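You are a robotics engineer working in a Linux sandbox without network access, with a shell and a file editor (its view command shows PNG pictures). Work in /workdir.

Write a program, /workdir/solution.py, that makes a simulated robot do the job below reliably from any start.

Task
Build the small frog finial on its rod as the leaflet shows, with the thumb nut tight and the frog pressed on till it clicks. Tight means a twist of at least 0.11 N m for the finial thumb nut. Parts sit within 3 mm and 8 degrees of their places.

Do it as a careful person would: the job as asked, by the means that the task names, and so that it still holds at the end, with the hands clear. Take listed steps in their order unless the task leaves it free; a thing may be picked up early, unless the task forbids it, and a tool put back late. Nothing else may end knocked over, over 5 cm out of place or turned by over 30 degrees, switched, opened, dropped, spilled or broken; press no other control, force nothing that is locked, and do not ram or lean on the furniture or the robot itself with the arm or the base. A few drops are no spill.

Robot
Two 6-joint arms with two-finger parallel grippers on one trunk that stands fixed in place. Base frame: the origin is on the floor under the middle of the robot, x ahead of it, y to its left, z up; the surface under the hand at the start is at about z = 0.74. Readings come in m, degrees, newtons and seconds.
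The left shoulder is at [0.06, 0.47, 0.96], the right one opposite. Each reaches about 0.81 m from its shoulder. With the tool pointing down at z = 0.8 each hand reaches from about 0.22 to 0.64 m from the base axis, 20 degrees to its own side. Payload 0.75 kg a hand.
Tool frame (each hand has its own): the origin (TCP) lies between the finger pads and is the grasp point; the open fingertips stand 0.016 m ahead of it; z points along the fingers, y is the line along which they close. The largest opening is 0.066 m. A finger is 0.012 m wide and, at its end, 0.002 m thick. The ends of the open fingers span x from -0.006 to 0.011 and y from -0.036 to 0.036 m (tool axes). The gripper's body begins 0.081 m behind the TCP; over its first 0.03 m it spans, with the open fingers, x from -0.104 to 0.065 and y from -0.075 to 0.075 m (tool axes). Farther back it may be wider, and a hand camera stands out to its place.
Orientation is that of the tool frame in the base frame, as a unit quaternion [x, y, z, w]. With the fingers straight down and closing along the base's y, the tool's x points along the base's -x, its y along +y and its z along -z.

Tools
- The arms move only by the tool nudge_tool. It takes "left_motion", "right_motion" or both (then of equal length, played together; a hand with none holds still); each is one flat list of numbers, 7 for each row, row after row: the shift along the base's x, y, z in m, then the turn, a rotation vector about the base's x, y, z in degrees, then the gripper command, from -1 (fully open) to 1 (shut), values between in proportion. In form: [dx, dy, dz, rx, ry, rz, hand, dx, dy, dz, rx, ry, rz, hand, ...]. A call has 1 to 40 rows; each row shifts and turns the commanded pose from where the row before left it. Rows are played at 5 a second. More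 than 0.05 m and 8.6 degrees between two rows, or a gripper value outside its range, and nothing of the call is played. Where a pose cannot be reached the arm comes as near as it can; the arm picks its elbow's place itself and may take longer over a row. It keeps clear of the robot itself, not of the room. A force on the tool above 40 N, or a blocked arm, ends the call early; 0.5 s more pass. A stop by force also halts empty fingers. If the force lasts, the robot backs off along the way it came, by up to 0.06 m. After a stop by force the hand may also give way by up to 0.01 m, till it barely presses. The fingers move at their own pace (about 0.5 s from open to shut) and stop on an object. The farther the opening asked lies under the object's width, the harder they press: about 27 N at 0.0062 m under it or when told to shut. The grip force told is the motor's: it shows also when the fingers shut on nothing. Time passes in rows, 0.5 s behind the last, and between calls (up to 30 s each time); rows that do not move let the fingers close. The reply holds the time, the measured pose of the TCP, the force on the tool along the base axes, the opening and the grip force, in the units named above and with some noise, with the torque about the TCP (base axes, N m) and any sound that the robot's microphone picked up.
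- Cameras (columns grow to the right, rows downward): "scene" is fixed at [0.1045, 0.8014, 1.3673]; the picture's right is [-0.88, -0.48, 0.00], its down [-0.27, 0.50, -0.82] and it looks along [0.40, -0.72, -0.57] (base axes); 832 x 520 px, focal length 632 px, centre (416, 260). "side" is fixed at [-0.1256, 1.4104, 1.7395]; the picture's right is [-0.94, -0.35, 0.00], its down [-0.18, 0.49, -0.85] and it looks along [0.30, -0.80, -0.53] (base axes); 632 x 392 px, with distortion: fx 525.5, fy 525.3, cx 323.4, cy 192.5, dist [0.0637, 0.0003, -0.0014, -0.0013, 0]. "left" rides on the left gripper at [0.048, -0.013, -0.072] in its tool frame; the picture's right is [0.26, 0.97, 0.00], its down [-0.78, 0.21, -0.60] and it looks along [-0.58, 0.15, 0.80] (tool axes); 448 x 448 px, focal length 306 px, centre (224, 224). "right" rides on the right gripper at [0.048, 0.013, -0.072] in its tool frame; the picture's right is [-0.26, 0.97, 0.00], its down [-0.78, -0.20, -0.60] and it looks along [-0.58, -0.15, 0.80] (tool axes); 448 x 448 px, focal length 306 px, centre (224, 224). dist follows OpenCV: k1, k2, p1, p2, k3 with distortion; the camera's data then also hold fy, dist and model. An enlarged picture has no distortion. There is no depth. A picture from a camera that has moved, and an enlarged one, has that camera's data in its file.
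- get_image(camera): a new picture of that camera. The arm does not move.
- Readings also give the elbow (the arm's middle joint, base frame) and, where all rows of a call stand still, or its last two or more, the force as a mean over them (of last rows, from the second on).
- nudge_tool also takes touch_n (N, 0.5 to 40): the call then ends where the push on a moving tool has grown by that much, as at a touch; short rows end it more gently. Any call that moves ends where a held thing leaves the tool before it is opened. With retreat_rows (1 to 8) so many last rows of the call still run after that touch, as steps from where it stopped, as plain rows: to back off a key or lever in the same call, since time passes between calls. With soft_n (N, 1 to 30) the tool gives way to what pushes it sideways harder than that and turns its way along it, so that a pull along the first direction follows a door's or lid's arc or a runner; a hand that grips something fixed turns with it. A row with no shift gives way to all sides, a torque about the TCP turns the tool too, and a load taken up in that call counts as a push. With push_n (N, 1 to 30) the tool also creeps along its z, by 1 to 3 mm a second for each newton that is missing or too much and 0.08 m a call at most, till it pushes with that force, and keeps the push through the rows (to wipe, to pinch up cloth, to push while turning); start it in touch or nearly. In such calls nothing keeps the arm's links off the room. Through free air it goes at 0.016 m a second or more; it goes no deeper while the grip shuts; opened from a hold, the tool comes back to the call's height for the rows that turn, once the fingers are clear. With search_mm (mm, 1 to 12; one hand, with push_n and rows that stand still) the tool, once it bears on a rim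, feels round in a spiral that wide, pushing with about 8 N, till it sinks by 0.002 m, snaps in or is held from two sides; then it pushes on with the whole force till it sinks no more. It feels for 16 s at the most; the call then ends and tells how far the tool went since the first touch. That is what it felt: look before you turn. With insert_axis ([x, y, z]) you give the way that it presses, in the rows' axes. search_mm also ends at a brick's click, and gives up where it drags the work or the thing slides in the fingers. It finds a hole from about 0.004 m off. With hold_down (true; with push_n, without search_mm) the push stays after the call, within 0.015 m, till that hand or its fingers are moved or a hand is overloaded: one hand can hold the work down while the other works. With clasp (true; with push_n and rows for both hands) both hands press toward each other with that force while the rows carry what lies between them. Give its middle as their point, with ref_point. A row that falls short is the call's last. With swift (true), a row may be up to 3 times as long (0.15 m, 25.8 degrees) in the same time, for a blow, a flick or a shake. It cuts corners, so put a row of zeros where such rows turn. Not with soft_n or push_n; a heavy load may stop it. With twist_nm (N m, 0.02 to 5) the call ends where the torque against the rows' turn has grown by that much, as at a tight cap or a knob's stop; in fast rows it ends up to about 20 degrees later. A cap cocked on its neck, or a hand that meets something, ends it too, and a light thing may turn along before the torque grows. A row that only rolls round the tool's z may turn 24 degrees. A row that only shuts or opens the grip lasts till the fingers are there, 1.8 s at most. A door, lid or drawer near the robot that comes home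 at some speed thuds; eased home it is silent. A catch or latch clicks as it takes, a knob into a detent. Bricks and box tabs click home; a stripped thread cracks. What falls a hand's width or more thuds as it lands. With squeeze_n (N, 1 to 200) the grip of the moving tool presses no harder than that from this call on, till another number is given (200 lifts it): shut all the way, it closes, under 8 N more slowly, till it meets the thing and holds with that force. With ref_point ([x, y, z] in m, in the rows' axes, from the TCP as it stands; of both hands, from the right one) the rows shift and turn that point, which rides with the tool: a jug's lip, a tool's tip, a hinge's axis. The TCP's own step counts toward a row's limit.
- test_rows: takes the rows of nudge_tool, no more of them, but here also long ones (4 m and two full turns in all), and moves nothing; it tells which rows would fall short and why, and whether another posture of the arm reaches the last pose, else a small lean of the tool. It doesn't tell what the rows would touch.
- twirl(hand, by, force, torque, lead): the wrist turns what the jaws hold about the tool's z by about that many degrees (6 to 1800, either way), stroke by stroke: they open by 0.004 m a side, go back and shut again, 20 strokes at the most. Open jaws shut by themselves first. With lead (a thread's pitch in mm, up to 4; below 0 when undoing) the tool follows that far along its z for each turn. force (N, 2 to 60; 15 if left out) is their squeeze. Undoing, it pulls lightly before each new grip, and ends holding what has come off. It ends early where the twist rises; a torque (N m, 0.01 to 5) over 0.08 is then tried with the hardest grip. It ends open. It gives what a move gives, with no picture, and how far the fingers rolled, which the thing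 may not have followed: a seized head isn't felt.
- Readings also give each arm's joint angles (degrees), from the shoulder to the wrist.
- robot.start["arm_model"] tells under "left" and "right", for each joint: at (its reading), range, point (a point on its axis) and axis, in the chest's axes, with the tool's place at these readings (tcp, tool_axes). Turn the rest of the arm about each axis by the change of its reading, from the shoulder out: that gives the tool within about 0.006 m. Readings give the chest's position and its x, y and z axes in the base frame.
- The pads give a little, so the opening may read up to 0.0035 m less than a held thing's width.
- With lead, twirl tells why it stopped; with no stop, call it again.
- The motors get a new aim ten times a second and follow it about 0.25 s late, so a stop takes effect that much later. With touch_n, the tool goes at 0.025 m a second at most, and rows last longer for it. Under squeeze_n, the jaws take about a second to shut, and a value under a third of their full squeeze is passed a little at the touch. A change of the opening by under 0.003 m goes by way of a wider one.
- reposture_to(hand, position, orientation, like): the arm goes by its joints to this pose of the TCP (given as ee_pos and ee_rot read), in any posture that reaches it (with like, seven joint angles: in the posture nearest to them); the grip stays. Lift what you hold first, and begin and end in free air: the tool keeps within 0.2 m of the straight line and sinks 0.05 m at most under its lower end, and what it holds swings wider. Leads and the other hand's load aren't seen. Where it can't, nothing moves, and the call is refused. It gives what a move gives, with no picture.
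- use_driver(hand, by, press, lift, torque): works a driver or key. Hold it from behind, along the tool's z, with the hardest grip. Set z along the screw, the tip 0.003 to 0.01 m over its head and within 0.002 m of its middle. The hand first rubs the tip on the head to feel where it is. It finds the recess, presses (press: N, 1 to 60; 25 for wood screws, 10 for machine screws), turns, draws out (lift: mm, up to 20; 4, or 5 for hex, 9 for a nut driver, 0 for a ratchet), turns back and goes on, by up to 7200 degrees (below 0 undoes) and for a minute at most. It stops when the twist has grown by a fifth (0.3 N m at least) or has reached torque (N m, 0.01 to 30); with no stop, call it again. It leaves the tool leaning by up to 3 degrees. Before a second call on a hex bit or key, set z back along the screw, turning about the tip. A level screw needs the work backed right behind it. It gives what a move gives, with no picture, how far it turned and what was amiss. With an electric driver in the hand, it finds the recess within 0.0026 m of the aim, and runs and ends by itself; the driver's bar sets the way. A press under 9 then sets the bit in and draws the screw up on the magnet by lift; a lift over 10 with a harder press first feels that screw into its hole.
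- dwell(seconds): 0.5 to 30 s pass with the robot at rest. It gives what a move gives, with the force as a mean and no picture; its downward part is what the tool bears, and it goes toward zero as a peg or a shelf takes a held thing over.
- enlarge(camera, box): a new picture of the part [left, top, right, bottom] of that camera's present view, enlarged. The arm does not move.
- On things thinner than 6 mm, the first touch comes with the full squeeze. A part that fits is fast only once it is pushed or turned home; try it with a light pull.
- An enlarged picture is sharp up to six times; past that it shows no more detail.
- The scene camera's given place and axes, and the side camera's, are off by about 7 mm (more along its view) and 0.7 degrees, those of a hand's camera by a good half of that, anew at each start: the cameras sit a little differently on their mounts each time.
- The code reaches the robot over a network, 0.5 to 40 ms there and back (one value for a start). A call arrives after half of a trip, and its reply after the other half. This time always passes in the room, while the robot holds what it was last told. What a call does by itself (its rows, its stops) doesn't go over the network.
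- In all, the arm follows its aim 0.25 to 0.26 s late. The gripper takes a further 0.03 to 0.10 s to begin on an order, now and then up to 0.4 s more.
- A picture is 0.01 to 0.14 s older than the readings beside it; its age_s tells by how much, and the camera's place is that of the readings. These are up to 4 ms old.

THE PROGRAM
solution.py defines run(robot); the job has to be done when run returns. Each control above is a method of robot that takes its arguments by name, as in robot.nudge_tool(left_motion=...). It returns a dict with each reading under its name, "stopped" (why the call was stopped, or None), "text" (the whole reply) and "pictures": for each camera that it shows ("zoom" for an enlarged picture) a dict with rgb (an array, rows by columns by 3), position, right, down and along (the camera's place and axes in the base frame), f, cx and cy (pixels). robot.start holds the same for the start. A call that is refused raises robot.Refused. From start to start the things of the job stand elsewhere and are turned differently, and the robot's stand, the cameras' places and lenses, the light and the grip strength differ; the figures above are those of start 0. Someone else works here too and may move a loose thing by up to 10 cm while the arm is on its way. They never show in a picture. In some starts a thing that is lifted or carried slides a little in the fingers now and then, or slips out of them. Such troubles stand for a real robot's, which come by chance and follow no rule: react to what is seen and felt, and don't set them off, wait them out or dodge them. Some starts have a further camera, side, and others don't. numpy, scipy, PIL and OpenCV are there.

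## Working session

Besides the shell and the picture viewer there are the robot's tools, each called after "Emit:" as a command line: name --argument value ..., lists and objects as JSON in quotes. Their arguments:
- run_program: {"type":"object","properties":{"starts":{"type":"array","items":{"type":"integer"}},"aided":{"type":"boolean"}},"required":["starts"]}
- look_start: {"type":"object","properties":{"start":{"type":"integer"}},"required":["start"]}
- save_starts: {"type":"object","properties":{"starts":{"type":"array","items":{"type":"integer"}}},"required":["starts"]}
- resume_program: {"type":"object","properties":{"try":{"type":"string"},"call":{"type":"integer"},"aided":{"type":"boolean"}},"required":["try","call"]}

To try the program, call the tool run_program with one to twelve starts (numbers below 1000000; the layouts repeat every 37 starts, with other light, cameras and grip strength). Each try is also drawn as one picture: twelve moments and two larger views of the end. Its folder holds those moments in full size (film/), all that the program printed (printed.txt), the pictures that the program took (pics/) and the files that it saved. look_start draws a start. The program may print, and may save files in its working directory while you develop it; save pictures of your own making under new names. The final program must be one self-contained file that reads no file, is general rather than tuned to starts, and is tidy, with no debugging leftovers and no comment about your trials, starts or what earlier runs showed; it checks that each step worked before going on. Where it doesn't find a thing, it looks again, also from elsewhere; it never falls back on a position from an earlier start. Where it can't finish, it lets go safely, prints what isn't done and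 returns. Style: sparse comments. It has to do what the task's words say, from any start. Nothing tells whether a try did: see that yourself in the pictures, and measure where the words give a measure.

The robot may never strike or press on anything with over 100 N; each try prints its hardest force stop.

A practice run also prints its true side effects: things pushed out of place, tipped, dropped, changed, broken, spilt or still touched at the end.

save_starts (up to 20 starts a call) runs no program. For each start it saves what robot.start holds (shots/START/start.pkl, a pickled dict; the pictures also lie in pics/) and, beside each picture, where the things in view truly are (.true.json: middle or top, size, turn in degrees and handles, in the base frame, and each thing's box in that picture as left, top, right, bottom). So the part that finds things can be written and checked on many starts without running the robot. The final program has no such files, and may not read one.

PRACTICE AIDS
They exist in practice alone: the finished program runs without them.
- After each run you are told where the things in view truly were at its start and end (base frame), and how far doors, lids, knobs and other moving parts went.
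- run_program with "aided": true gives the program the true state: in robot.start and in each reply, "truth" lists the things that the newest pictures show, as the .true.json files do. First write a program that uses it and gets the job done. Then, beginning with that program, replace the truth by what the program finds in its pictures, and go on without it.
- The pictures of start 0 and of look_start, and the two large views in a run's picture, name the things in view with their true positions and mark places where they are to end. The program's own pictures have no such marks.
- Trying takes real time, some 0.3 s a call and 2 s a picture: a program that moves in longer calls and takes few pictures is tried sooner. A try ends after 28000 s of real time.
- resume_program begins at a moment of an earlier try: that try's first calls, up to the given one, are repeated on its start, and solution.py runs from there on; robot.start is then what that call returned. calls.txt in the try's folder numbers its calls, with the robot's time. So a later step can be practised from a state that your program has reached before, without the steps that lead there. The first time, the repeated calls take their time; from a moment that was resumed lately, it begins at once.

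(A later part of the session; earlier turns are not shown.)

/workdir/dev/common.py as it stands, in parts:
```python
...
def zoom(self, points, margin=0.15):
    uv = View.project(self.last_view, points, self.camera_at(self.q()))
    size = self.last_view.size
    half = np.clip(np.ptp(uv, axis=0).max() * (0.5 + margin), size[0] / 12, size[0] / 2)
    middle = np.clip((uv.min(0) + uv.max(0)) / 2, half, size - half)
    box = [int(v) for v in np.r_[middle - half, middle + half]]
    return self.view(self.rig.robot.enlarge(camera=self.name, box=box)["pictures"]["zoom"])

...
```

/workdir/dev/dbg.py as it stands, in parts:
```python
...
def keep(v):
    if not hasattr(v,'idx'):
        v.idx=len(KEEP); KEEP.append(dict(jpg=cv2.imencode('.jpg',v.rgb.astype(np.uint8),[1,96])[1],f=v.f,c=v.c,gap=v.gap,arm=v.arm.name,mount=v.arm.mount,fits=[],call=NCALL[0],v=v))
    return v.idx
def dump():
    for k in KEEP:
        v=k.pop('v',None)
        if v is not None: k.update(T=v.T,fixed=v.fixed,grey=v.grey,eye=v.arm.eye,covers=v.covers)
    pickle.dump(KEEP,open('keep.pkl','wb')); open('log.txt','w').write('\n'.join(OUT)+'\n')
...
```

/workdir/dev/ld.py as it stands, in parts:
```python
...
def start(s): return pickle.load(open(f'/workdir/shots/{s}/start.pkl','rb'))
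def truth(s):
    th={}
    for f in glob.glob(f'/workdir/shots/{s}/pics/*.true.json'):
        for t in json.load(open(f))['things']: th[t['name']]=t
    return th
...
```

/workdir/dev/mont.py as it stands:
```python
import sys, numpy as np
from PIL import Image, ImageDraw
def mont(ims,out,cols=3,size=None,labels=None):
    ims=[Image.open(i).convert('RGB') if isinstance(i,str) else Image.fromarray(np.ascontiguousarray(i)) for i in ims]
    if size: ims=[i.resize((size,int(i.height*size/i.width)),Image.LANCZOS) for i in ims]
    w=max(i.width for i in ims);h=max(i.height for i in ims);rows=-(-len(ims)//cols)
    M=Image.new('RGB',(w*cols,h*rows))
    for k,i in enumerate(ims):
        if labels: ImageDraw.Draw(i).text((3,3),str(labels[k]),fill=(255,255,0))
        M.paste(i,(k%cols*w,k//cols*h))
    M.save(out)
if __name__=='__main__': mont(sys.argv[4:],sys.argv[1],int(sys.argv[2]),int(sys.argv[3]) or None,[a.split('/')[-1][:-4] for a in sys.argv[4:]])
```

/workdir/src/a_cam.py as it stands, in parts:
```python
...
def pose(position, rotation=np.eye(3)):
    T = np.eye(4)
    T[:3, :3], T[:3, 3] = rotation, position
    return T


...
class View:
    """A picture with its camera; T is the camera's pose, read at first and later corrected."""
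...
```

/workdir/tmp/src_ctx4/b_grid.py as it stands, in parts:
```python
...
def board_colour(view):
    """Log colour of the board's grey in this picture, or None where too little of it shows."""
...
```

Emit:
run_program --starts '[76,78,80,83]' --aided true

```text
start 76: the program ran to its end; ended at 848 s after 387 calls; force stops 0; side effects: none; picture: runs/039_start76/film.png
truly, at the start (base frame, m): weighted finial foot middle [0.408, -0.09, 0.841], turned 176.0 degrees; plinth disc middle [0.469, -0.284, 0.755], turned -108.0 degrees; waisted spool middle [0.656, 0.126, 0.764], turned -136.0 degrees; bead ring middle [0.525, 0.239, 0.754], turned -98.0 degrees; flared cup middle [0.531, -0.04, 0.757], turned -100.0 degrees; finial ball middle [0.614, -0.051, 0.774], turned -145.0 degrees; neck collar middle [0.463, -0.2, 0.756], turned -87.0 degrees; lily pad middle [0.402, 0.066, 0.753], turned 13.0 degrees; finial thumb nut middle [0.527, -0.209, 0.754], turned 78.0 degrees; little frog middle [0.566, -0.318, 0.768], turned 125.0 degrees; finial project board middle [0.515, -0.032, 0.744], turned -90.0 degrees
truly, at the end (base frame, m): weighted finial foot middle [0.409, -0.09, 0.841], turned 176.0 degrees; plinth disc middle [0.469, -0.284, 0.755], turned -108.0 degrees; waisted spool middle [0.514, 0.093, 0.764], turned 1.0 degrees; bead ring middle [0.517, 0.274, 0.754], turned -112.0 degrees; flared cup middle [0.531, -0.04, 0.757], turned -100.0 degrees; finial ball middle [0.37, -0.325, 0.774], turned -7.0 degrees; neck collar middle [0.463, -0.2, 0.756], turned -87.0 degrees; lily pad middle [0.402, 0.066, 0.753], turned 13.0 degrees; finial thumb nut middle [0.373, -0.235, 0.754], turned 125.0 degrees; little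 frog middle [0.566, -0.318, 0.768], turned 125.0 degrees
thumb nut zoomed; true tilt 0 believed 0
   thumb nut 91 true 90
   thumb nut 0 true 180
thumb nut zoomed; true tilt 180 believed 0
finial ball zoomed; true tilt 0 believed 0
   finial ball 69 true 110
   finial ball 42 true 145
   finial ball 0 true 180
finial ball zoomed; true tilt 180 believed 0
waisted spool zoomed; true tilt 0 believed 0
   waisted spool 90 true 90
   waisted spool 0 true 180
waisted spool zoomed; true tilt 180 believed 0
bead ring zoomed; true tilt 0 believed 0
   bead ring 0 true 180
bead ring zoomed; true tilt 180 believed 0
Not done: plinth disc, waisted spool, bead ring, flared cup, finial ball, neck collar, thumb nut, lily pad, frog.
calls 246 time 848.0 cpu 104 real 995

start 78: the program ran to its end; ended at 762 s after 352 calls; force stops 0; side effects: none; picture: runs/039_start78/film.png
truly, at the start (base frame, m): weighted finial foot middle [0.354, 0.006, 0.841], turned -86.0 degrees; plinth disc middle [0.49, 0.021, 0.755], turned 146.0 degrees; waisted spool middle [0.536, 0.154, 0.764], turned -158.0 degrees; bead ring middle [0.564, 0.292, 0.754], turned -81.0 degrees; flared cup middle [0.335, -0.208, 0.757], turned 126.0 degrees; finial ball middle [0.426, 0.277, 0.774], turned -99.0 degrees; neck collar middle [0.444, 0.114, 0.756], turned -167.0 degrees; lily pad middle [0.313, 0.212, 0.753], turned -100.0 degrees; finial thumb nut middle [0.302, 0.1, 0.754], turned -62.0 degrees; little frog middle [0.623, 0.027, 0.768], turned -112.0 degrees; finial project board middle [0.47, 0.065, 0.744], turned -90.0 degrees; finial leaflet middle [0.77, 0.069, 0.873], turned -90.0 degrees
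truly, at the end (base frame, m): weighted finial foot middle [0.354, 0.006, 0.841], turned -85.0 degrees; plinth disc middle [0.49, 0.021, 0.755], turned 146.0 degrees; waisted spool middle [0.417, 0.312, 0.764], turned 48.0 degrees; bead ring middle [0.557, 0.322, 0.754], turned -106.0 degrees; flared cup middle [0.335, -0.208, 0.757], turned 126.0 degrees; finial ball middle [0.47, 0.218, 0.774], turned -90.0 degrees; neck collar middle [0.444, 0.114, 0.756], turned -167.0 degrees; lily pad middle [0.313, 0.212, 0.753], turned -100.0 degrees; finial thumb nut middle [0.476, 0.367, 0.754], turned 125.0 degrees; little frog middle [0.623, 0.027, 0.768], turned -112.0 degrees
thumb nut zoomed; true tilt 0 believed 0
   thumb nut 91 true 90
   thumb nut 0 true 180
thumb nut zoomed; true tilt 180 believed 0
finial ball zoomed; true tilt 0 believed 0
   finial ball 72 true 110
   finial ball 0 true 180
finial ball zoomed; true tilt 180 believed 0
waisted spool zoomed; true tilt 0 believed 0
   waisted spool 90 true 90
   waisted spool 0 true 180
waisted spool zoomed; true tilt 180 believed 0
bead ring zoomed; true tilt 0 believed 0
   bead ring 0 true 180
bead ring zoomed; true tilt 180 believed 0
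Not done: plinth disc, waisted spool, bead ring, flared cup, finial ball, neck collar, thumb nut, lily pad, frog.
calls 218 time 762.4 cpu 96 real 891

start 80: the program ran to its end; ended at 954 s after 283 calls; force stops 0; side effects: none; picture: runs/039_start80/film.png
truly, at the start (base frame, m): weighted finial foot middle [0.57, 0.251, 0.841], turned -176.0 degrees; plinth disc middle [0.39, -0.277, 0.755], turned 126.0 degrees; waisted spool middle [0.611, -0.058, 0.764], turned -7.0 degrees; bead ring middle [0.509, 0.046, 0.754], turned -153.0 degrees; flared cup middle [0.544, -0.228, 0.757], turned 96.0 degrees; finial ball middle [0.324, 0.267, 0.774], turned -172.0 degrees; neck collar middle [0.427, 0.158, 0.756], turned -156.0 degrees; lily pad middle [0.314, -0.004, 0.753], turned -1.0 degrees; finial thumb nut middle [0.596, 0.117, 0.754], turned 176.0 degrees; little frog middle [0.374, -0.144, 0.768], turned -63.0 degrees; finial project board middle [0.462, -0.031, 0.744], turned -91.0 degrees
truly, at the end (base frame, m): weighted finial foot middle [0.57, 0.251, 0.841], turned -176.0 degrees; plinth disc middle [0.39, -0.277, 0.755], turned 126.0 degrees; waisted spool middle [0.611, -0.058, 0.764], turned -7.0 degrees; bead ring middle [0.509, 0.046, 0.754], turned -153.0 degrees; flared cup middle [0.544, -0.228, 0.757], turned 96.0 degrees; finial ball middle [0.344, 0.189, 0.774], turned 177.0 degrees; neck collar middle [0.427, 0.158, 0.756], turned -156.0 degrees; lily pad middle [0.314, -0.004, 0.753], turned -1.0 degrees; finial thumb nut middle [0.596, 0.117, 0.754], turned 176.0 degrees; little frog middle [0.374, -0.144, 0.768], turned -63.0 degrees
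Gave up: not found: waisted spool.
Not done: plinth disc, waisted spool, bead ring, flared cup, finial ball, neck collar, thumb nut, lily pad, frog.
calls 157 time 954.5 cpu 195 real 1039

start 83: the program ran to its end; ended at 816 s after 383 calls; force stops 0; side effects: none; picture: runs/039_start83/film.png
truly, at the start (base frame, m): weighted finial foot middle [0.478, 0.047, 0.841], turned 47.0 degrees; plinth disc middle [0.506, -0.231, 0.755], turned -41.0 degrees; waisted spool middle [0.429, 0.175, 0.764], turned -174.0 degrees; bead ring middle [0.361, 0.155, 0.754], turned 94.0 degrees; flared cup middle [0.481, -0.104, 0.757], turned -111.0 degrees; finial ball middle [0.28, 0.174, 0.774], turned -126.0 degrees; neck collar middle [0.363, 0.087, 0.756], turned -103.0 degrees; lily pad middle [0.28, 0.002, 0.753], turned -95.0 degrees; finial thumb nut middle [0.336, 0.329, 0.754], turned 162.0 degrees; little frog middle [0.42, -0.222, 0.768], turned -37.0 degrees; finial project board middle [0.414, 0.046, 0.744], turned -89.0 degrees; finial leaflet middle [0.719, 0.118, 0.873], turned -90.0 degrees
truly, at the end (base frame, m): weighted finial foot middle [0.478, 0.047, 0.841], turned 47.0 degrees; plinth disc middle [0.506, -0.231, 0.755], turned -41.0 degrees; waisted spool middle [0.445, 0.343, 0.764], turned -101.0 degrees; bead ring middle [0.404, 0.191, 0.754], turned 165.0 degrees; flared cup middle [0.481, -0.104, 0.757], turned -111.0 degrees; finial ball middle [0.415, -0.059, 0.774], turned -143.0 degrees; neck collar middle [0.363, 0.087, 0.756], turned -103.0 degrees; lily pad middle [0.28, 0.002, 0.753], turned -95.0 degrees; finial thumb nut middle [0.399, 0.302, 0.754], turned 165.0 degrees; little frog middle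 [0.42, -0.222, 0.768], turned -37.0 degrees
thumb nut zoomed; true tilt 0 believed 0
   thumb nut 90 true 90
   thumb nut 0 true 180
thumb nut zoomed; true tilt 180 believed 0
finial ball zoomed; true tilt 0 believed 0
   finial ball 124 true 56
   finial ball 39 true 39
   finial ball 0 true 0
finial ball zoomed; true tilt 0 believed 0
waisted spool zoomed; true tilt 0 believed 0
   waisted spool 90 true 90
   waisted spool 0 true 180
waisted spool zoomed; true tilt 180 believed 0
bead ring zoomed; true tilt 0 believed 0
   bead ring 0 true 180
bead ring zoomed; true tilt 180 believed 0
Not done: plinth disc, waisted spool, bead ring, flared cup, finial ball, neck collar, thumb nut, lily pad, frog.
calls 242 time 815.8 cpu 95 real 973
```

```bash
cd /workdir && grep -v "option" runs/039_start80/log.txt | cut -c1-260 | head -50; grep option runs/039_start80/log.txt | head -40; cat dev/kv.py
```

```text
   3     9.9    nofix 1
   4    15.2    nofix 2
  12    48.9    nofix 9
  14    57.0 take_stock  
  14    57.0 seek plinth disc 
  15    77.8    nofix 12
  16    85.4    nofix 13
  17    92.7    nofix 14
  17    92.7    any_pose plinth disc [-164. -252.  749.] [12, 13, 14] None [(43.28, -38.89, 0.01, -0.11), (145.61, -173.47, 0.01, -0.11), (50.08, -39.85, 0.01, -0.14), (130.06, 140.32, 0.01, -0.14)]
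  21   126.2    nofix 17
  21   126.2    any_pose plinth disc [-164. -208.  749.] [15, 16, 17] None [(64.59, -0.33, 0.03, -0.38), (65.19, -2.32, 0.03, -0.39), (65.24, 0.12, 0.03, -0.38), (66.02, -1.52, 0.03, -0.38)]
  23   146.0    nofix 18
  24   153.7    nofix 19
  25   160.9    nofix 20
  25   160.9    any_pose plinth disc [-164. -296.  749.] [18, 19, 20] None [(117.46, 130.89, 0.03, -0.23), (65.83, -49.76, 0.03, -0.23), (119.54, 133.18, 0.03, -0.22), (62.98, -50.22, 0.03, -0.23)]
  29   195.7    nofix 23
  29   195.7    any_pose plinth disc [-168. -164.  749.] [21, 22, 23] None [(116.22, -151.81, 0.04, -0.17), (65.83, 28.0, 0.04, -0.17), (65.66, 28.81, 0.04, -0.17), (115.9, -151.72, 0.03, -0.17)]
  33   229.8    nofix 26
  33   229.8    any_pose plinth disc [-128. -176.  749.] [24, 25, 26] None [(121.59, -152.58, 0.03, -0.33), (59.42, 29.67, 0.02, -0.33), (114.25, -164.32, 0.03, -0.34), (62.34, 16.89, 0.03, -0.34)]
  33   229.8 seek waisted spool 
  37   264.9    nofix 29
  37   264.9    any_pose waisted spool [-148.  248.  749.] [27, 28, 29] None [(0.0, -16.69, 0.17, -0.13), (180.0, -15.31, 0.17, -0.13), (27.43, -2.89, 0.0, 0.03), (152.57, 177.11, 0.0, 0.03)]
  39   281.3    nofix 30
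  41   286.6    any_pose waisted spool [136. 176. 749.] [30, 31, 32] None [(145.88, 159.3, 0.18, -0.63), (34.45, -22.98, 0.18, -0.62), (143.76, 154.58, 0.16, -0.61), (34.62, -23.54, 0.17, -0.62)]
  42   296.8    nofix 33
  43   298.0    nofix 34
  44   301.0    any_pose waisted spool [172. 176. 749.] [33, 34, 35] None [(41.68, 65.63, 0.13, -0.82), (139.39, -113.35, 0.13, -0.82), (132.56, -106.99, 0.13, -0.82), (141.2, -118.86, 0.13, -0.82)]
  44   301.0 seek lily pad 
  48   327.3    nofix 39
  54   346.1    nofix 44
  55   350.5    nofix 45
  57   355.4 take_stock  
  57   355.4 seek plinth disc 
  60   380.6    nofix 50
  60   380.6    any_pose plinth disc [ -76. -172.  749.] [48, 49, 50] None [(124.8, -169.17, 0.06, -0.11), (124.7, -175.96, 0.06, -0.12), (125.87, -167.04, 0.06, -0.11), (127.13, -164.96, 0.06, -0.12)]
  62   398.1    nofix 51
  64   412.9    nofix 53
  64   412.9    any_pose plinth disc [-172. -168.  749.] [51, 52, 53] None [(63.34, 21.57, 0.03, -0.19), (118.92, -155.92, 0.03, -0.19), (117.04, -163.41, 0.03, -0.18), (117.07, -160.75, 0.02, -0.18)]
  68   447.5    any_pose plinth disc [-148. -128.  749.] [54, 55, 56] None [(149.64, 172.53, 0.02, 0.01), (30.76, -17.54, 0.01, 0.01), (30.24, -18.65, 0.01, 0.01), (31.18, -19.13, 0.01, 0.01)]
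  71   472.3    nofix 58
  72   478.9    nofix 59
  72   478.9    any_pose plinth disc [  12. -208.  749.] [57, 58, 59] None [(152.57, -177.92, 0.02, -0.11), (28.6, 3.34, 0.02, -0.11), (37.37, 10.31, 0.04, -0.16), (130.84, 170.24, 0.01, -0.24)]
  76   510.3    any_pose plinth disc [-148.  -52.  749.] [60, 61, 62] None [(60.03, 29.92, 0.01, -0.01), (131.38, -156.33, 0.0, -0.01), (119.94, -150.14, 0.0, -0.01), (48.38, 21.21, 0.0, -0.01)]
  76   510.3 seek waisted spool 
  80   541.2    any_pose waisted spool [-88.  80. 749.] [63, 64, 65] None [(13.91, -104.32, 0.24, 0.18), (166.08, 75.66, 0.24, 0.18), (13.83, -104.34, 0.24, 0.17), (90.49, 115.52, 0.2, 0.22)]
  82   558.2    nofix 66
  83   559.5    nofix 67
  84   562.6    any_pose waisted spool [156. 184. 749.] [66, 67, 68] None [(39.62, 51.76, 0.13, -0.84), (140.39, -128.12, 0.13, -0.84), (42.65, 61.34, 0.12, -0.83), (40.08, 67.71, 0.12, -0.84)]
  88   590.1    any_pose waisted spool [140. -16. 749.] [69, 70, 71] None [(117.89, -163.85, 0.2, 0.29), (61.8, 17.87, 0.2, 0.29), (116.84, -171.66, 0.2, 0.29), (114.24, -171.84, 0.2, 0.29)]
  88   590.1 seek lily pad 
  14    57.0    option foot 0.83 [103.3 283.9] 0
  14    57.0    option plinth disc 0.08 [-162.6 -259.1] 0
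  14    57.0    option plinth disc 0.05 [-161.7 -294.1] 0
  14    57.0    option plinth disc 0.07 [-163.6 -198.8] 0
  14    57.0    option plinth disc 0.09 [ -52.4 -373. ] 0
  14    57.0    option plinth disc 0.03 [ 185.9 -225. ] 0
  14    57.0    option waisted spool 0.3 [-141.1  298.4] 0
  14    57.0    option waisted spool 0.24 [-90.9  91.3] 0
  14    57.0    option waisted spool 0.18 [ 65.8 283.4] 0
  14    57.0    option waisted spool 0.27 [171.8 180. ] 0
  14    57.0    option waisted spool 0.21 [123.6 160.5] 0
  14    57.0    option bead ring 0.81 [46.  78.3] 0
  14    57.0    option flared cup 0.35 [127.  150.1] 0
  14    57.0    option flared cup 0.69 [86.9  4.2] 0
  14    57.0    option finial ball 0.88 [-142.7  295. ] 0
  14    57.0    option neck collar 0.87 [-37.7 187.9] 0
  14    57.0    option thumb nut 0.89 [132.2 150.1] 0
  14    57.0    option lily pad 0.41 [-147.3  223.8] 0
  14    57.0    option frog 0.27 [ 59.6 283.4] -72
  14    57.0    option frog 0.63 [-84.5  85.5] -152
  14    57.0    option frog 0.27 [140.9 169.7] -86
  14    57.0    option frog 0.26 [137.7 159.2] 97
  14    57.0    option frog 0.2 [135.3 -11.5] 14
  17    92.7    option plinth disc 0.02 [ -45.1 -241.2] 0
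  21   126.2    option plinth disc 0.05 [-133.4 -188.3] 0
  25   160.9    option plinth disc 0.05 [-164.1 -275.1] 0
  29   195.7    option plinth disc 0.04 [-145.2 -191.7] 0
  33   229.8    option plinth disc 0.05 [-127.9 -186.9] 0
  37   264.9    option waisted spool 0.0 [-142.2  295.1] 0
  41   286.6    option waisted spool 0.17 [137.7 156.2] 0
  44   301.0    option waisted spool 0.17 [204.7 177. ] 0
  57   355.4    option foot 0.47 [103.3 284. ] 0
  57   355.4    option foot 0.16 [159.  290.2] 0
  57   355.4    option foot 0.09 [ 52.8 256.8] 0
  57   355.4    option plinth disc 0.14 [ -78.6 -183.7] 0
  57   355.4    option plinth disc 0.1 [-155.6 -169.3] 0
  57   355.4    option plinth disc 0.13 [-145.2 -137.6] 0
  57   355.4    option plinth disc 0.05 [  15.2 -224.5] 0
  57   355.4    option plinth disc 0.08 [ -33.9 -303.9] 0
  57   355.4    option waisted spool 0.35 [ -92.4 -106.3] 0
exec(open('dev/ld.py').read())
# usage: kv.py run idx...   (c suffix = crop, r = raw)
D=pickle.load(open(glob.glob(f'runs/{sys.argv[1]}*/keep.pkl')[0],'rb')); PN={p.name:p for p in ORDER+[FOOT]}; ims=[]
for a in sys.argv[2:]:
    pickle.dump([D[int(a.rstrip('cr'))]],open('tmp/one.pkl','wb')); v=unkeep('tmp/one.pkl')[0]; v.covers=[]
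    if v.fits and 'r' not in a: ims.append(draw(v,[(PN[n],T) for n,T in v.fits[::-1]],None if a.endswith('c') else (np.array([224,224]),224)))
    else: ims.append(u8(v))
mont(ims,'tmp/a.png',min(4,len(ims)),400,labels=sys.argv[2:])
```

View /workdir/runs/039_start80/film.png

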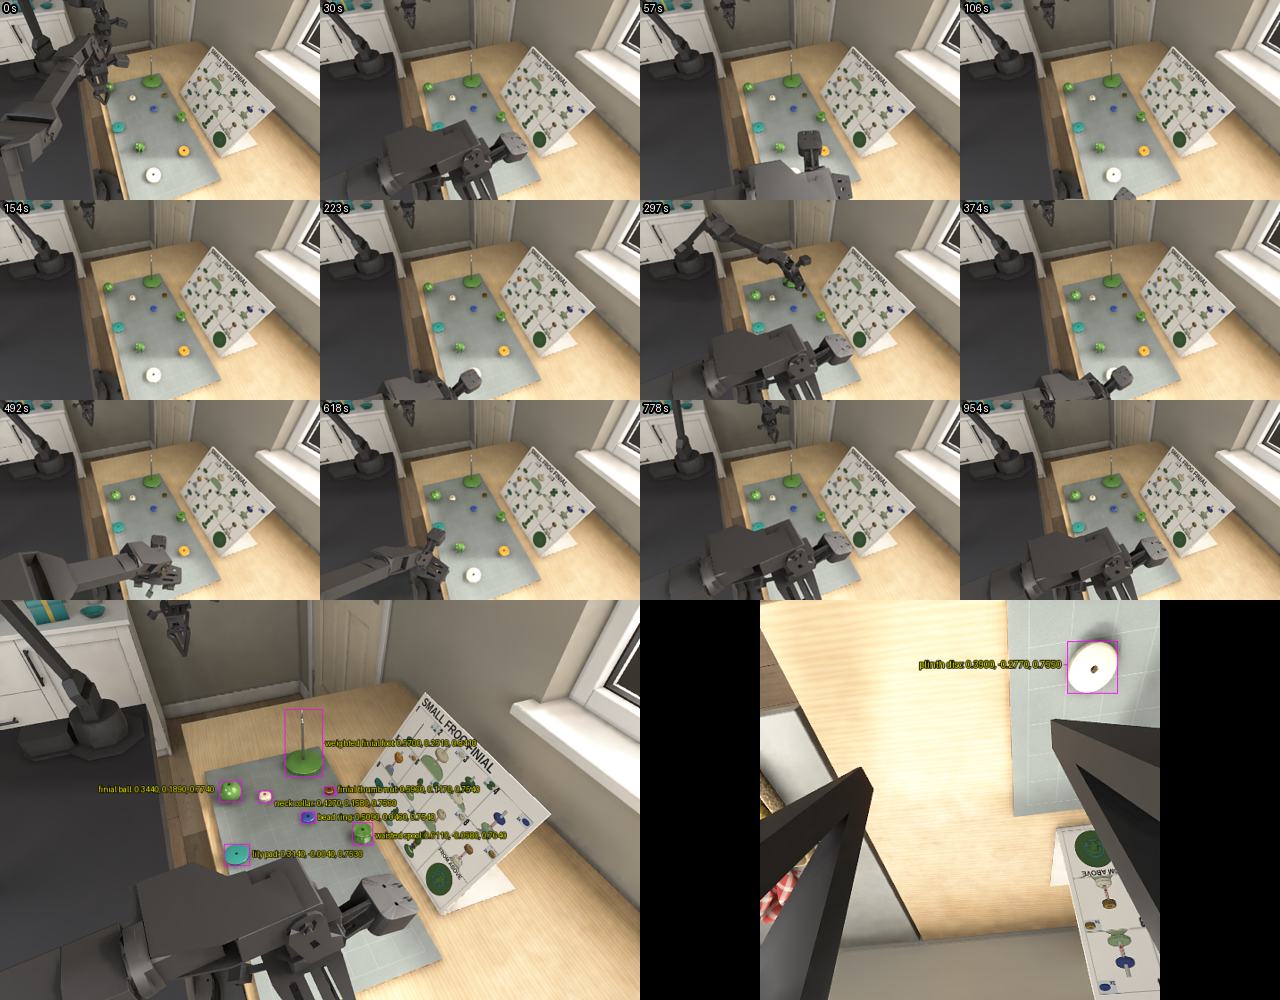

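```bash
cd /workdir && python3 dev/kv.py 039_start80 0r 1r 2r 3r 4r 5r 6r 7r 8r 9r 10r 11r && python3 - <<'E'
import pickle,numpy as np
np.set_printoptions(suppress=True,precision=3,linewidth=200)
D=pickle.load(open('runs/039_start80/keep.pkl','rb'))
for i,d in enumerate(D[:16]): print(i,d['arm'],d['fixed'],d['T'][:3,3],d['grey'])
E
cat dev/ld.py dev/off.py | head -60
```

```text
0 left True [-0.204  0.136  1.076] [4.846 4.857 4.785]
1 left False [-0.21   0.319  1.094] [4.952 4.961 4.888]
2 left False [-0.055  0.148  1.067] [4.86  4.871 4.798]
3 left True [-0.048  0.24   1.091] [4.9   4.909 4.834]
4 left True [-0.096  0.114  1.083] [5.024 5.035 4.966]
5 left True [-0.109  0.321  1.074] [4.924 4.934 4.864]
6 right True [-0.21   0.165  1.074] [5.091 5.098 5.045]
7 right True [-0.208 -0.064  1.092] [5.205 5.211 5.159]
8 right True [-0.06   0.099  1.07 ] [5.196 5.204 5.152]
9 right False [-0.047 -0.238  1.093] [5.502 5.497 5.423]
10 right True [-0.088 -0.058  1.083] [5.475 5.485 5.437]
11 right True [-0.11  -0.27   1.072] [5.387 5.396 5.348]
12 right False [-0.22  -0.357  0.909] [5.441 5.448 5.399]
13 right False [-0.249 -0.222  0.928] [5.571 5.571 5.514]
14 right False [-0.157 -0.129  0.899] [5.571 5.571 5.45 ]
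15 right True [-0.19  -0.326  0.911] [5.568 5.567 5.414]
import glob, json, pickle, sys, numpy as np
from PIL import Image
sys.path.insert(0,'/workdir/dev')
from mont import mont
for _f in sorted(glob.glob('/workdir/src/*.py')): exec(compile(open(_f).read(),_f,'exec'))
np.set_printoptions(suppress=True,linewidth=170,precision=2)
def loadpic(p):
    d=json.load(open(p[:-4]+'.json')); d['rgb']=np.array(Image.open(p).convert('RGB')); return d
def start(s): return pickle.load(open(f'/workdir/shots/{s}/start.pkl','rb'))
def truth(s):
    th={}
    for f in glob.glob(f'/workdir/shots/{s}/pics/*.true.json'):
        for t in json.load(open(f))['things']: th[t['name']]=t
    return th
class Dummy: pass
def unkeep(path):
    out=[]
    for d in pickle.load(open(path,'rb')):
        if 'jpg' in d: d['rgb']=cv2.imdecode(d['jpg'],1)
        v=View(dict(rgb=d['rgb'],f=d['f'],cx=d['c'][0],cy=d['c'][1],position=d['T'][:3,3],right=d['T'][:3,0],down=d['T'][:3,1],along=d['T'][:3,2]))
        for k in d:
            if k not in('rgb','f','c','T','arm'): setattr(v,k,d[k])
        v.arm=Dummy(); v.arm.name=d['arm']; v.arm.eye=d['eye']; v.arm.mount=d['mount']; v.arm.side=SIDE[d['arm']]; out.append(v)
    return out
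def u8(v): return np.ascontiguousarray(v.rgb.astype(np.uint8))
def draw(v,items,crop=None,size=448,pad=1.3):
    """items: list of (shape,T)"""
    uvs=[v.project(apply(T,contour(s,T,v)[0])) for s,T in items]
    allp=np.vstack(uvs+[v.project([items[0][1][:3,3]])])
    if crop is None:
        c=(allp.min(0)+allp.max(0))/2; h=max(np.ptp(allp,axis=0).max()/2*pad,12)
    else: c,h=crop
    k=size/(2*h); M=np.array([[k,0,(-(c[0]-h)+.5)*k-.5],[0,k,(-(c[1]-h)+.5)*k-.5]])
    im=cv2.warpAffine(u8(v),M,(size,size),flags=cv2.INTER_CUBIC)
    for uv,col in zip(uvs,[(255,0,0),(0,255,255),(255,0,255),(255,255,0)]*5):
        for p in (uv-(c-h))*k-.5: cv2.circle(im,tuple(int(round(x*16)) for x in p),16,col,-1,cv2.LINE_AA,4)
    return im
exec(open('/workdir/dev/ld.py').read())
PN={p.name:p for p in ORDER+[FOOT]}
def offline(path):
    d=pickle.load(open(path,'rb'))
    J=Job.__new__(Job); J.rig=rig=Rig.__new__(Rig); rig.state=d['state']; rig.arms={}; rig.clicks=0; J.load=J.picked_from=None; J.left_at=d['left_at']
    for n,x in d['arms'].items():
        a=Arm.__new__(Arm); a.__dict__.update(x); a.rig=rig; a.kin=Kinematics(x['sh']); rig.arms[n]=a
    J.arms=list(rig.arms.values()); J.places={PN[k]:T for k,T in d['places'].items()}; J.built=[PN[k] for k in d['built']]; J.to_do=[PN[k] for k in d['to_do']]
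    return J
def teleport(a,T):
    F=a.kin.forward(a.joints_for(T)); a.rig.state[a.name+'_ee_pos']=F[:3,3]; a.rig.state[a.name+'_ee_rot']=Rotation.from_matrix(F[:3,:3]).as_quat()
```

View /workdir/tmp/a.png

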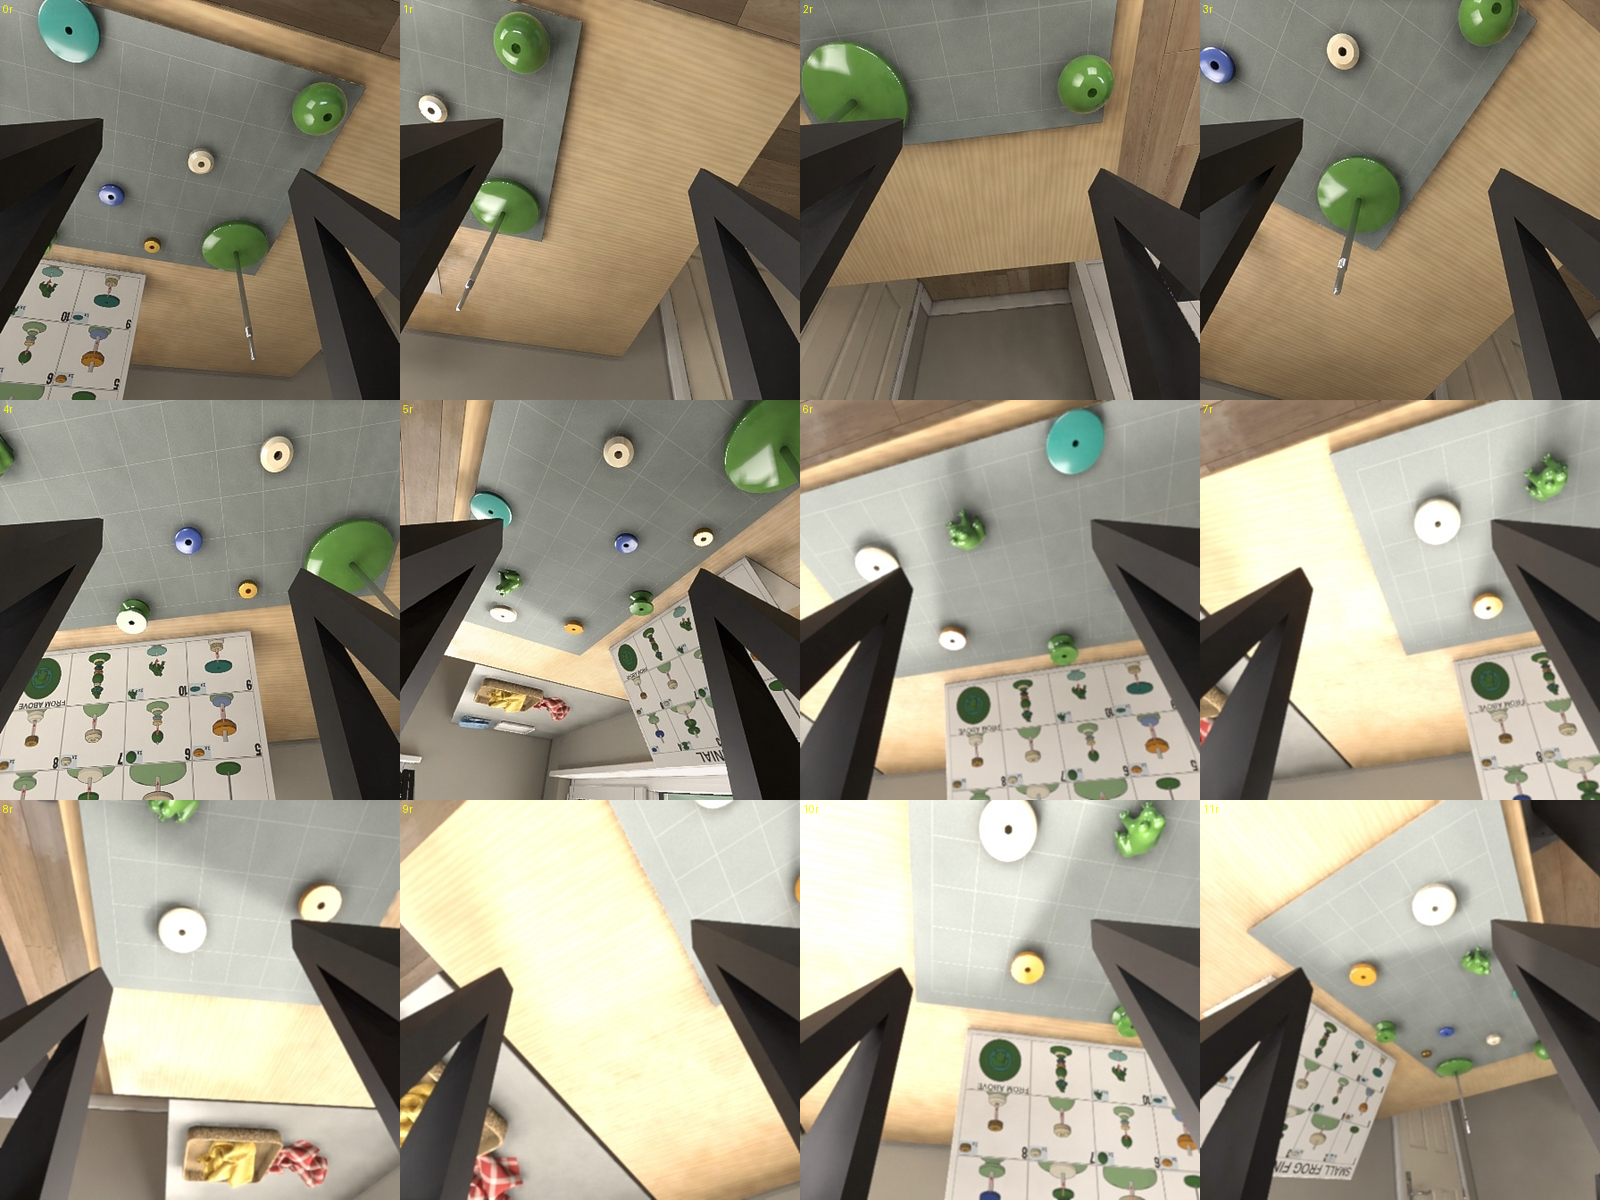

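Emit:
save_starts --starts '[74,75,76,77,78,79,80,81,82,83,84,85,86,87,88,89,90,91,92,93]'

```text
shots/74: start.pkl, pics/000_scene.true.json, pics/000_right.true.json, pics/000_left.true.json, pics/000_side.true.json
shots/75: start.pkl, pics/000_scene.true.json, pics/000_right.true.json, pics/000_left.true.json, pics/000_side.true.json
shots/76: start.pkl, pics/000_scene.true.json, pics/000_right.true.json, pics/000_left.true.json, pics/000_side.true.json
shots/77: start.pkl, pics/000_scene.true.json, pics/000_right.true.json, pics/000_left.true.json, pics/000_side.true.json
shots/78: start.pkl, pics/000_scene.true.json, pics/000_right.true.json, pics/000_left.true.json, pics/000_side.true.json
shots/79: start.pkl, pics/000_scene.true.json, pics/000_right.true.json, pics/000_left.true.json, pics/000_side.true.json
shots/80: start.pkl, pics/000_scene.true.json, pics/000_right.true.json, pics/000_left.true.json, pics/000_side.true.json
shots/81: start.pkl, pics/000_scene.true.json, pics/000_right.true.json, pics/000_left.true.json, pics/000_side.true.json
shots/82: start.pkl, pics/000_scene.true.json, pics/000_right.true.json, pics/000_left.true.json, pics/000_side.true.json
shots/83: start.pkl, pics/000_scene.true.json, pics/000_right.true.json, pics/000_left.true.json, pics/000_side.true.json
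shots/84: start.pkl, pics/000_scene.true.json, pics/000_right.true.json, pics/000_left.true.json, pics/000_side.true.json
shots/85: start.pkl, pics/000_scene.true.json, pics/000_right.true.json, pics/000_left.true.json, pics/000_side.true.json
shots/86: start.pkl, pics/000_scene.true.json, pics/000_right.true.json, pics/000_left.true.json, pics/000_side.true.json
shots/87: start.pkl, pics/000_scene.true.json, pics/000_right.true.json, pics/000_left.true.json, pics/000_side.true.json
shots/88: start.pkl, pics/000_scene.true.json, pics/000_right.true.json, pics/000_left.true.json, pics/000_side.true.json
shots/89: start.pkl, pics/000_scene.true.json, pics/000_right.true.json, pics/000_left.true.json, pics/000_side.true.json
shots/90: start.pkl, pics/000_scene.true.json, pics/000_right.true.json, pics/000_left.true.json, pics/000_side.true.json
shots/91: start.pkl, pics/000_scene.true.json, pics/000_right.true.json, pics/000_left.true.json, pics/000_side.true.json
shots/92: start.pkl, pics/000_scene.true.json, pics/000_right.true.json, pics/000_left.true.json, pics/000_side.true.json
shots/93: start.pkl, pics/000_scene.true.json, pics/000_right.true.json, pics/000_left.true.json, pics/000_side.true.json
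```

```bash
cd /workdir && ls shots | tr '\n' ' '; du -sh shots runs; df -h . | tail -1
```

```text
0 1 10 11 12 13 14 15 16 17 18 19 2 3 4 5 6 7 74 75 76 77 78 79 8 80 81 82 83 84 85 86 87 88 89 9 90 91 92 93 183M	shots
3.0G	runs
/dev/vda        252G  4.6G   77G   6% /
```

Emit:
save_starts --starts '[111,112,113,114,115,116,117,118,119,120,121,122,123,124,125,126,127,128,129,130]'

```text
shots/111: start.pkl, pics/000_scene.true.json, pics/000_right.true.json, pics/000_left.true.json, pics/000_side.true.json
shots/112: start.pkl, pics/000_scene.true.json, pics/000_right.true.json, pics/000_left.true.json, pics/000_side.true.json
shots/113: start.pkl, pics/000_scene.true.json, pics/000_right.true.json, pics/000_left.true.json, pics/000_side.true.json
shots/114: start.pkl, pics/000_scene.true.json, pics/000_right.true.json, pics/000_left.true.json, pics/000_side.true.json
shots/115: start.pkl, pics/000_scene.true.json, pics/000_right.true.json, pics/000_left.true.json, pics/000_side.true.json
shots/116: start.pkl, pics/000_scene.true.json, pics/000_right.true.json, pics/000_left.true.json, pics/000_side.true.json
shots/117: start.pkl, pics/000_scene.true.json, pics/000_right.true.json, pics/000_left.true.json, pics/000_side.true.json
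shots/118: start.pkl, pics/000_scene.true.json, pics/000_right.true.json, pics/000_left.true.json, pics/000_side.true.json
shots/119: start.pkl, pics/000_scene.true.json, pics/000_right.true.json, pics/000_left.true.json, pics/000_side.true.json
shots/120: start.pkl, pics/000_scene.true.json, pics/000_right.true.json, pics/000_left.true.json, pics/000_side.true.json
shots/121: start.pkl, pics/000_scene.true.json, pics/000_right.true.json, pics/000_left.true.json, pics/000_side.true.json
shots/122: start.pkl, pics/000_scene.true.json, pics/000_right.true.json, pics/000_left.true.json, pics/000_side.true.json
shots/123: start.pkl, pics/000_scene.true.json, pics/000_right.true.json, pics/000_left.true.json, pics/000_side.true.json
shots/124: start.pkl, pics/000_scene.true.json, pics/000_right.true.json, pics/000_left.true.json, pics/000_side.true.json
shots/125: start.pkl, pics/000_scene.true.json, pics/000_right.true.json, pics/000_left.true.json, pics/000_side.true.json
shots/126: start.pkl, pics/000_scene.true.json, pics/000_right.true.json, pics/000_left.true.json, pics/000_side.true.json
shots/127: start.pkl, pics/000_scene.true.json, pics/000_right.true.json, pics/000_left.true.json, pics/000_side.true.json
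shots/128: start.pkl, pics/000_scene.true.json, pics/000_right.true.json, pics/000_left.true.json, pics/000_side.true.json
shots/129: start.pkl, pics/000_scene.true.json, pics/000_right.true.json, pics/000_left.true.json, pics/000_side.true.json
shots/130: start.pkl, pics/000_scene.true.json, pics/000_right.true.json, pics/000_left.true.json, pics/000_side.true.json
```

Emit:
save_starts --starts '[148,149,150,151,152,153,154,155,156,157,158,159,160,161,162,163,164,165,166,167]'

```text
shots/148: start.pkl, pics/000_scene.true.json, pics/000_right.true.json, pics/000_left.true.json, pics/000_side.true.json
shots/149: start.pkl, pics/000_scene.true.json, pics/000_right.true.json, pics/000_left.true.json, pics/000_side.true.json
shots/150: start.pkl, pics/000_scene.true.json, pics/000_right.true.json, pics/000_left.true.json, pics/000_side.true.json
shots/151: start.pkl, pics/000_scene.true.json, pics/000_right.true.json, pics/000_left.true.json, pics/000_side.true.json
shots/152: start.pkl, pics/000_scene.true.json, pics/000_right.true.json, pics/000_left.true.json, pics/000_side.true.json
shots/153: start.pkl, pics/000_scene.true.json, pics/000_right.true.json, pics/000_left.true.json, pics/000_side.true.json
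shots/154: start.pkl, pics/000_scene.true.json, pics/000_right.true.json, pics/000_left.true.json, pics/000_side.true.json
shots/155: start.pkl, pics/000_scene.true.json, pics/000_right.true.json, pics/000_left.true.json, pics/000_side.true.json
shots/156: start.pkl, pics/000_scene.true.json, pics/000_right.true.json, pics/000_left.true.json, pics/000_side.true.json
shots/157: start.pkl, pics/000_scene.true.json, pics/000_right.true.json, pics/000_left.true.json, pics/000_side.true.json
shots/158: start.pkl, pics/000_scene.true.json, pics/000_right.true.json, pics/000_left.true.json, pics/000_side.true.json
shots/159: start.pkl, pics/000_scene.true.json, pics/000_right.true.json, pics/000_left.true.json, pics/000_side.true.json
shots/160: start.pkl, pics/000_scene.true.json, pics/000_right.true.json, pics/000_left.true.json, pics/000_side.true.json
shots/161: start.pkl, pics/000_scene.true.json, pics/000_right.true.json, pics/000_left.true.json, pics/000_side.true.json
shots/162: start.pkl, pics/000_scene.true.json, pics/000_right.true.json, pics/000_left.true.json, pics/000_side.true.json
shots/163: start.pkl, pics/000_scene.true.json, pics/000_right.true.json, pics/000_left.true.json, pics/000_side.true.json
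shots/164: start.pkl, pics/000_scene.true.json, pics/000_right.true.json, pics/000_left.true.json, pics/000_side.true.json
shots/165: start.pkl, pics/000_scene.true.json, pics/000_right.true.json, pics/000_left.true.json, pics/000_side.true.json
shots/166: start.pkl, pics/000_scene.true.json, pics/000_right.true.json, pics/000_left.true.json, pics/000_side.true.json
shots/167: start.pkl, pics/000_scene.true.json, pics/000_right.true.json, pics/000_left.true.json, pics/000_side.true.json
```

Emit:
save_starts --starts '[185,186,187,188,189,190,191,192,193,194,195,196,197,198,199,200,201,202,203,204]'

```text
shots/185: start.pkl, pics/000_scene.true.json, pics/000_right.true.json, pics/000_left.true.json, pics/000_side.true.json
shots/186: start.pkl, pics/000_scene.true.json, pics/000_right.true.json, pics/000_left.true.json, pics/000_side.true.json
shots/187: start.pkl, pics/000_scene.true.json, pics/000_right.true.json, pics/000_left.true.json, pics/000_side.true.json
shots/188: start.pkl, pics/000_scene.true.json, pics/000_right.true.json, pics/000_left.true.json, pics/000_side.true.json
shots/189: start.pkl, pics/000_scene.true.json, pics/000_right.true.json, pics/000_left.true.json, pics/000_side.true.json
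shots/190: start.pkl, pics/000_scene.true.json, pics/000_right.true.json, pics/000_left.true.json, pics/000_side.true.json
shots/191: start.pkl, pics/000_scene.true.json, pics/000_right.true.json, pics/000_left.true.json, pics/000_side.true.json
shots/192: start.pkl, pics/000_scene.true.json, pics/000_right.true.json, pics/000_left.true.json, pics/000_side.true.json
shots/193: start.pkl, pics/000_scene.true.json, pics/000_right.true.json, pics/000_left.true.json, pics/000_side.true.json
shots/194: start.pkl, pics/000_scene.true.json, pics/000_right.true.json, pics/000_left.true.json, pics/000_side.true.json
shots/195: start.pkl, pics/000_scene.true.json, pics/000_right.true.json, pics/000_left.true.json, pics/000_side.true.json
shots/196: start.pkl, pics/000_scene.true.json, pics/000_right.true.json, pics/000_left.true.json, pics/000_side.true.json
shots/197: start.pkl, pics/000_scene.true.json, pics/000_right.true.json, pics/000_left.true.json, pics/000_side.true.json
shots/198: start.pkl, pics/000_scene.true.json, pics/000_right.true.json, pics/000_left.true.json, pics/000_side.true.json
shots/199: start.pkl, pics/000_scene.true.json, pics/000_right.true.json, pics/000_left.true.json, pics/000_side.true.json
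shots/200: start.pkl, pics/000_scene.true.json, pics/000_right.true.json, pics/000_left.true.json, pics/000_side.true.json
shots/201: start.pkl, pics/000_scene.true.json, pics/000_right.true.json, pics/000_left.true.json, pics/000_side.true.json
shots/202: start.pkl, pics/000_scene.true.json, pics/000_right.true.json, pics/000_left.true.json, pics/000_side.true.json
shots/203: start.pkl, pics/000_scene.true.json, pics/000_right.true.json, pics/000_left.true.json, pics/000_side.true.json
shots/204: start.pkl, pics/000_scene.true.json, pics/000_right.true.json, pics/000_left.true.json, pics/000_side.true.json
```

```bash
cd /workdir && cat > tmp/e1.py <<'E'
exec(open('dev/ld.py').read())
import os
rows=[]
for s in sorted(int(x) for x in os.listdir('shots')):
    st=start(s); b=truth(s).get('finial project board')
    for n in ('left','right'):
        v=View(st['pictures'][n]); 
        o=np.array([*(b['middle'][:2] if b else (0.46,0)),0]); v.T=pose(-o)@v.read
        g=board_colour(v)
        if g is None: print(s,n,'no grey'); continue
        grey=v.rgb.mean(2); gx=np.hypot(*np.gradient(cv2.GaussianBlur(grey,(0,0),.4)))
        mx=cv2.dilate(grey,np.ones((9,9)))-cv2.erode(grey,np.ones((9,9)))
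        sharp=np.percentile((gx/mx)[mx>60],95) if (mx>60).sum()>50 else 0
        noise=np.median(np.abs(v.logs.mean(2)-cv2.blur(v.logs.mean(2),(3,3)))[grey>50])
        rows.append((s,n,np.exp(g.mean())-8,g[0]-g[1],g[2]-g[1],(v.rgb.max(2)>250).mean(),sharp,noise*100,o[0],o[1]))
pickle.dump(rows,open('tmp/expo.pkl','wb'))
A=np.array([r[2:] for r in rows])
for k,nm in enumerate('level r-g b-g sat sharp noise bx by'.split()):
    o=np.argsort(A[:,k]); print(nm,np.percentile(A[:,k],[0,5,25,50,75,95,100]).round(3).tolist())
    if k<6: print('    low',[f"{rows[i][0]}{rows[i][1][0]}" for i in o[:7]],'high',[f"{rows[i][0]}{rows[i][1][0]}" for i in o[::-1][:9]])
print([ (r[0],r[1],np.round(r[2:8],2).tolist()) for r in rows if r[0]==80])
E
python3 tmp/e1.py
```

```text
Traceback (most recent call last):
  File "/workdir/tmp/e1.py", line 8, in <module>
    o=np.array([*(b['middle'][:2] if b else (0.46,0)),0]); v.T=pose(-o)@v.read
                  ~^^^^^^^^^^
KeyError: 'middle'
```

```bash
cd /workdir && python3 - <<'E'
exec(open('dev/ld.py').read())
print(truth(80).get('finial project board'))
E
sed -i "s/b\['middle'\]/b[[k for k in b if k.startswith(('middle','top'))][0]]/" tmp/e1.py && python3 tmp/e1.py
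```

```text
{'name': 'finial project board', 'centre': [0.462, -0.031, 0.744], 'size': [0.7, 0.35, 0.009], 'yaw': -91.0, 'tilt': 0, 'foot_top_z': [0.74, 0.749], 'box': [0, 0, 345, 298]}Traceback (most recent call last):
  File "/workdir/tmp/e1.py", line 8, in <module>
    o=np.array([*(b[[k for k in b if k.startswith(('middle','top'))][0]][:2] if b else (0.46,0)),0]); v.T=pose(-o)@v.read
                    ~~~~~~~~~~~~~~~~~~~~~~~~~~~~~~~~~~~~~~~~~~~~~~~~^^^
IndexError: list index out of range
```

```bash
cd /workdir && sed -i "s/('middle','top')/('centre',)/" tmp/e1.py && python3 tmp/e1.py
```

```text
level [84.035, 101.102, 121.099, 133.909, 149.762, 172.5, 198.418]
    low ['185r', '90l', '192l', '78l', '199l', '186l', '10l'] high ['19r', '157r', '150r', '122r', '158r', '112r', '87r', '114r', '82r']
r-g [-0.162, -0.103, -0.074, -0.054, -0.029, 0.001, 0.054]
    low ['88l', '122r', '194r', '18r', '128r', '200l', '195l'] high ['92l', '81r', '19r', '78l', '162l', '120r', '13l', '3l', '75r']
b-g [-0.098, -0.054, -0.019, 0.015, 0.036, 0.069, 0.116]
    low ['3l', '19r', '80l', '3r', '92l', '78l', '82l'] high ['122r', '88l', '194r', '122l', '197l', '0l', '197r', '163l', '163r']
sat [0.0, 0.0, 0.0, 0.002, 0.025, 0.134, 0.286]
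    low ['7r', '9l', '74l', '85r', '78r', '77l', '18r'] high ['19r', '157r', '166r', '150r', '158r', '6r', '199r', '86r', '87r']
sharp [0.328, 0.348, 0.393, 0.418, 0.43, 0.438, 0.449]
    low ['90l', '6l', '16l', '111l', '9r', '191l', '117l'] high ['158r', '124r', '161r', '165r', '197r', '122r', '13r', '194l', '79l']
noise [0.399, 0.448, 0.546, 0.623, 0.753, 0.966, 1.089]
    low ['9r', '16l', '80r', '195r', '5r', '15r', '149l'] high ['3l', '2l', '83r', '202l', '188l', '75l', '187l', '8l', '93l']
bx [0.414, 0.414, 0.449, 0.464, 0.47, 0.474, 0.515]
by [-0.096, -0.086, -0.033, -0.002, 0.051, 0.099, 0.13]
[(80, 'left', [122.11, -0.01, -0.07, 0.0, 0.44, 0.94]), (80, 'right', [154.37, -0.01, -0.05, 0.05, 0.34, 0.42])]
```

```bash
cd /workdir && cat > tmp/z1.py <<'E'
exec(open('dev/ld.py').read())
Z=pickle.load(open(f'runs/039_start{sys.argv[1]}/zoom.pkl','rb')); ims=[];lab=[]
for z in Z:
    im=z['rgb']; h=im.shape[0]; ims.append(im[h//6:-h//6,h//6:-h//6]); lab.append(f"{z['part'].split()[-1]} {z['tag']} {z['tilt']}")
print(Z[0]['rgb'].shape,Z[0]['f'])
mont(ims,'tmp/a.png',6,260,labels=lab)
E
python3 tmp/z1.py 76
```

```text
(448, 448, 3) 1852.7
```

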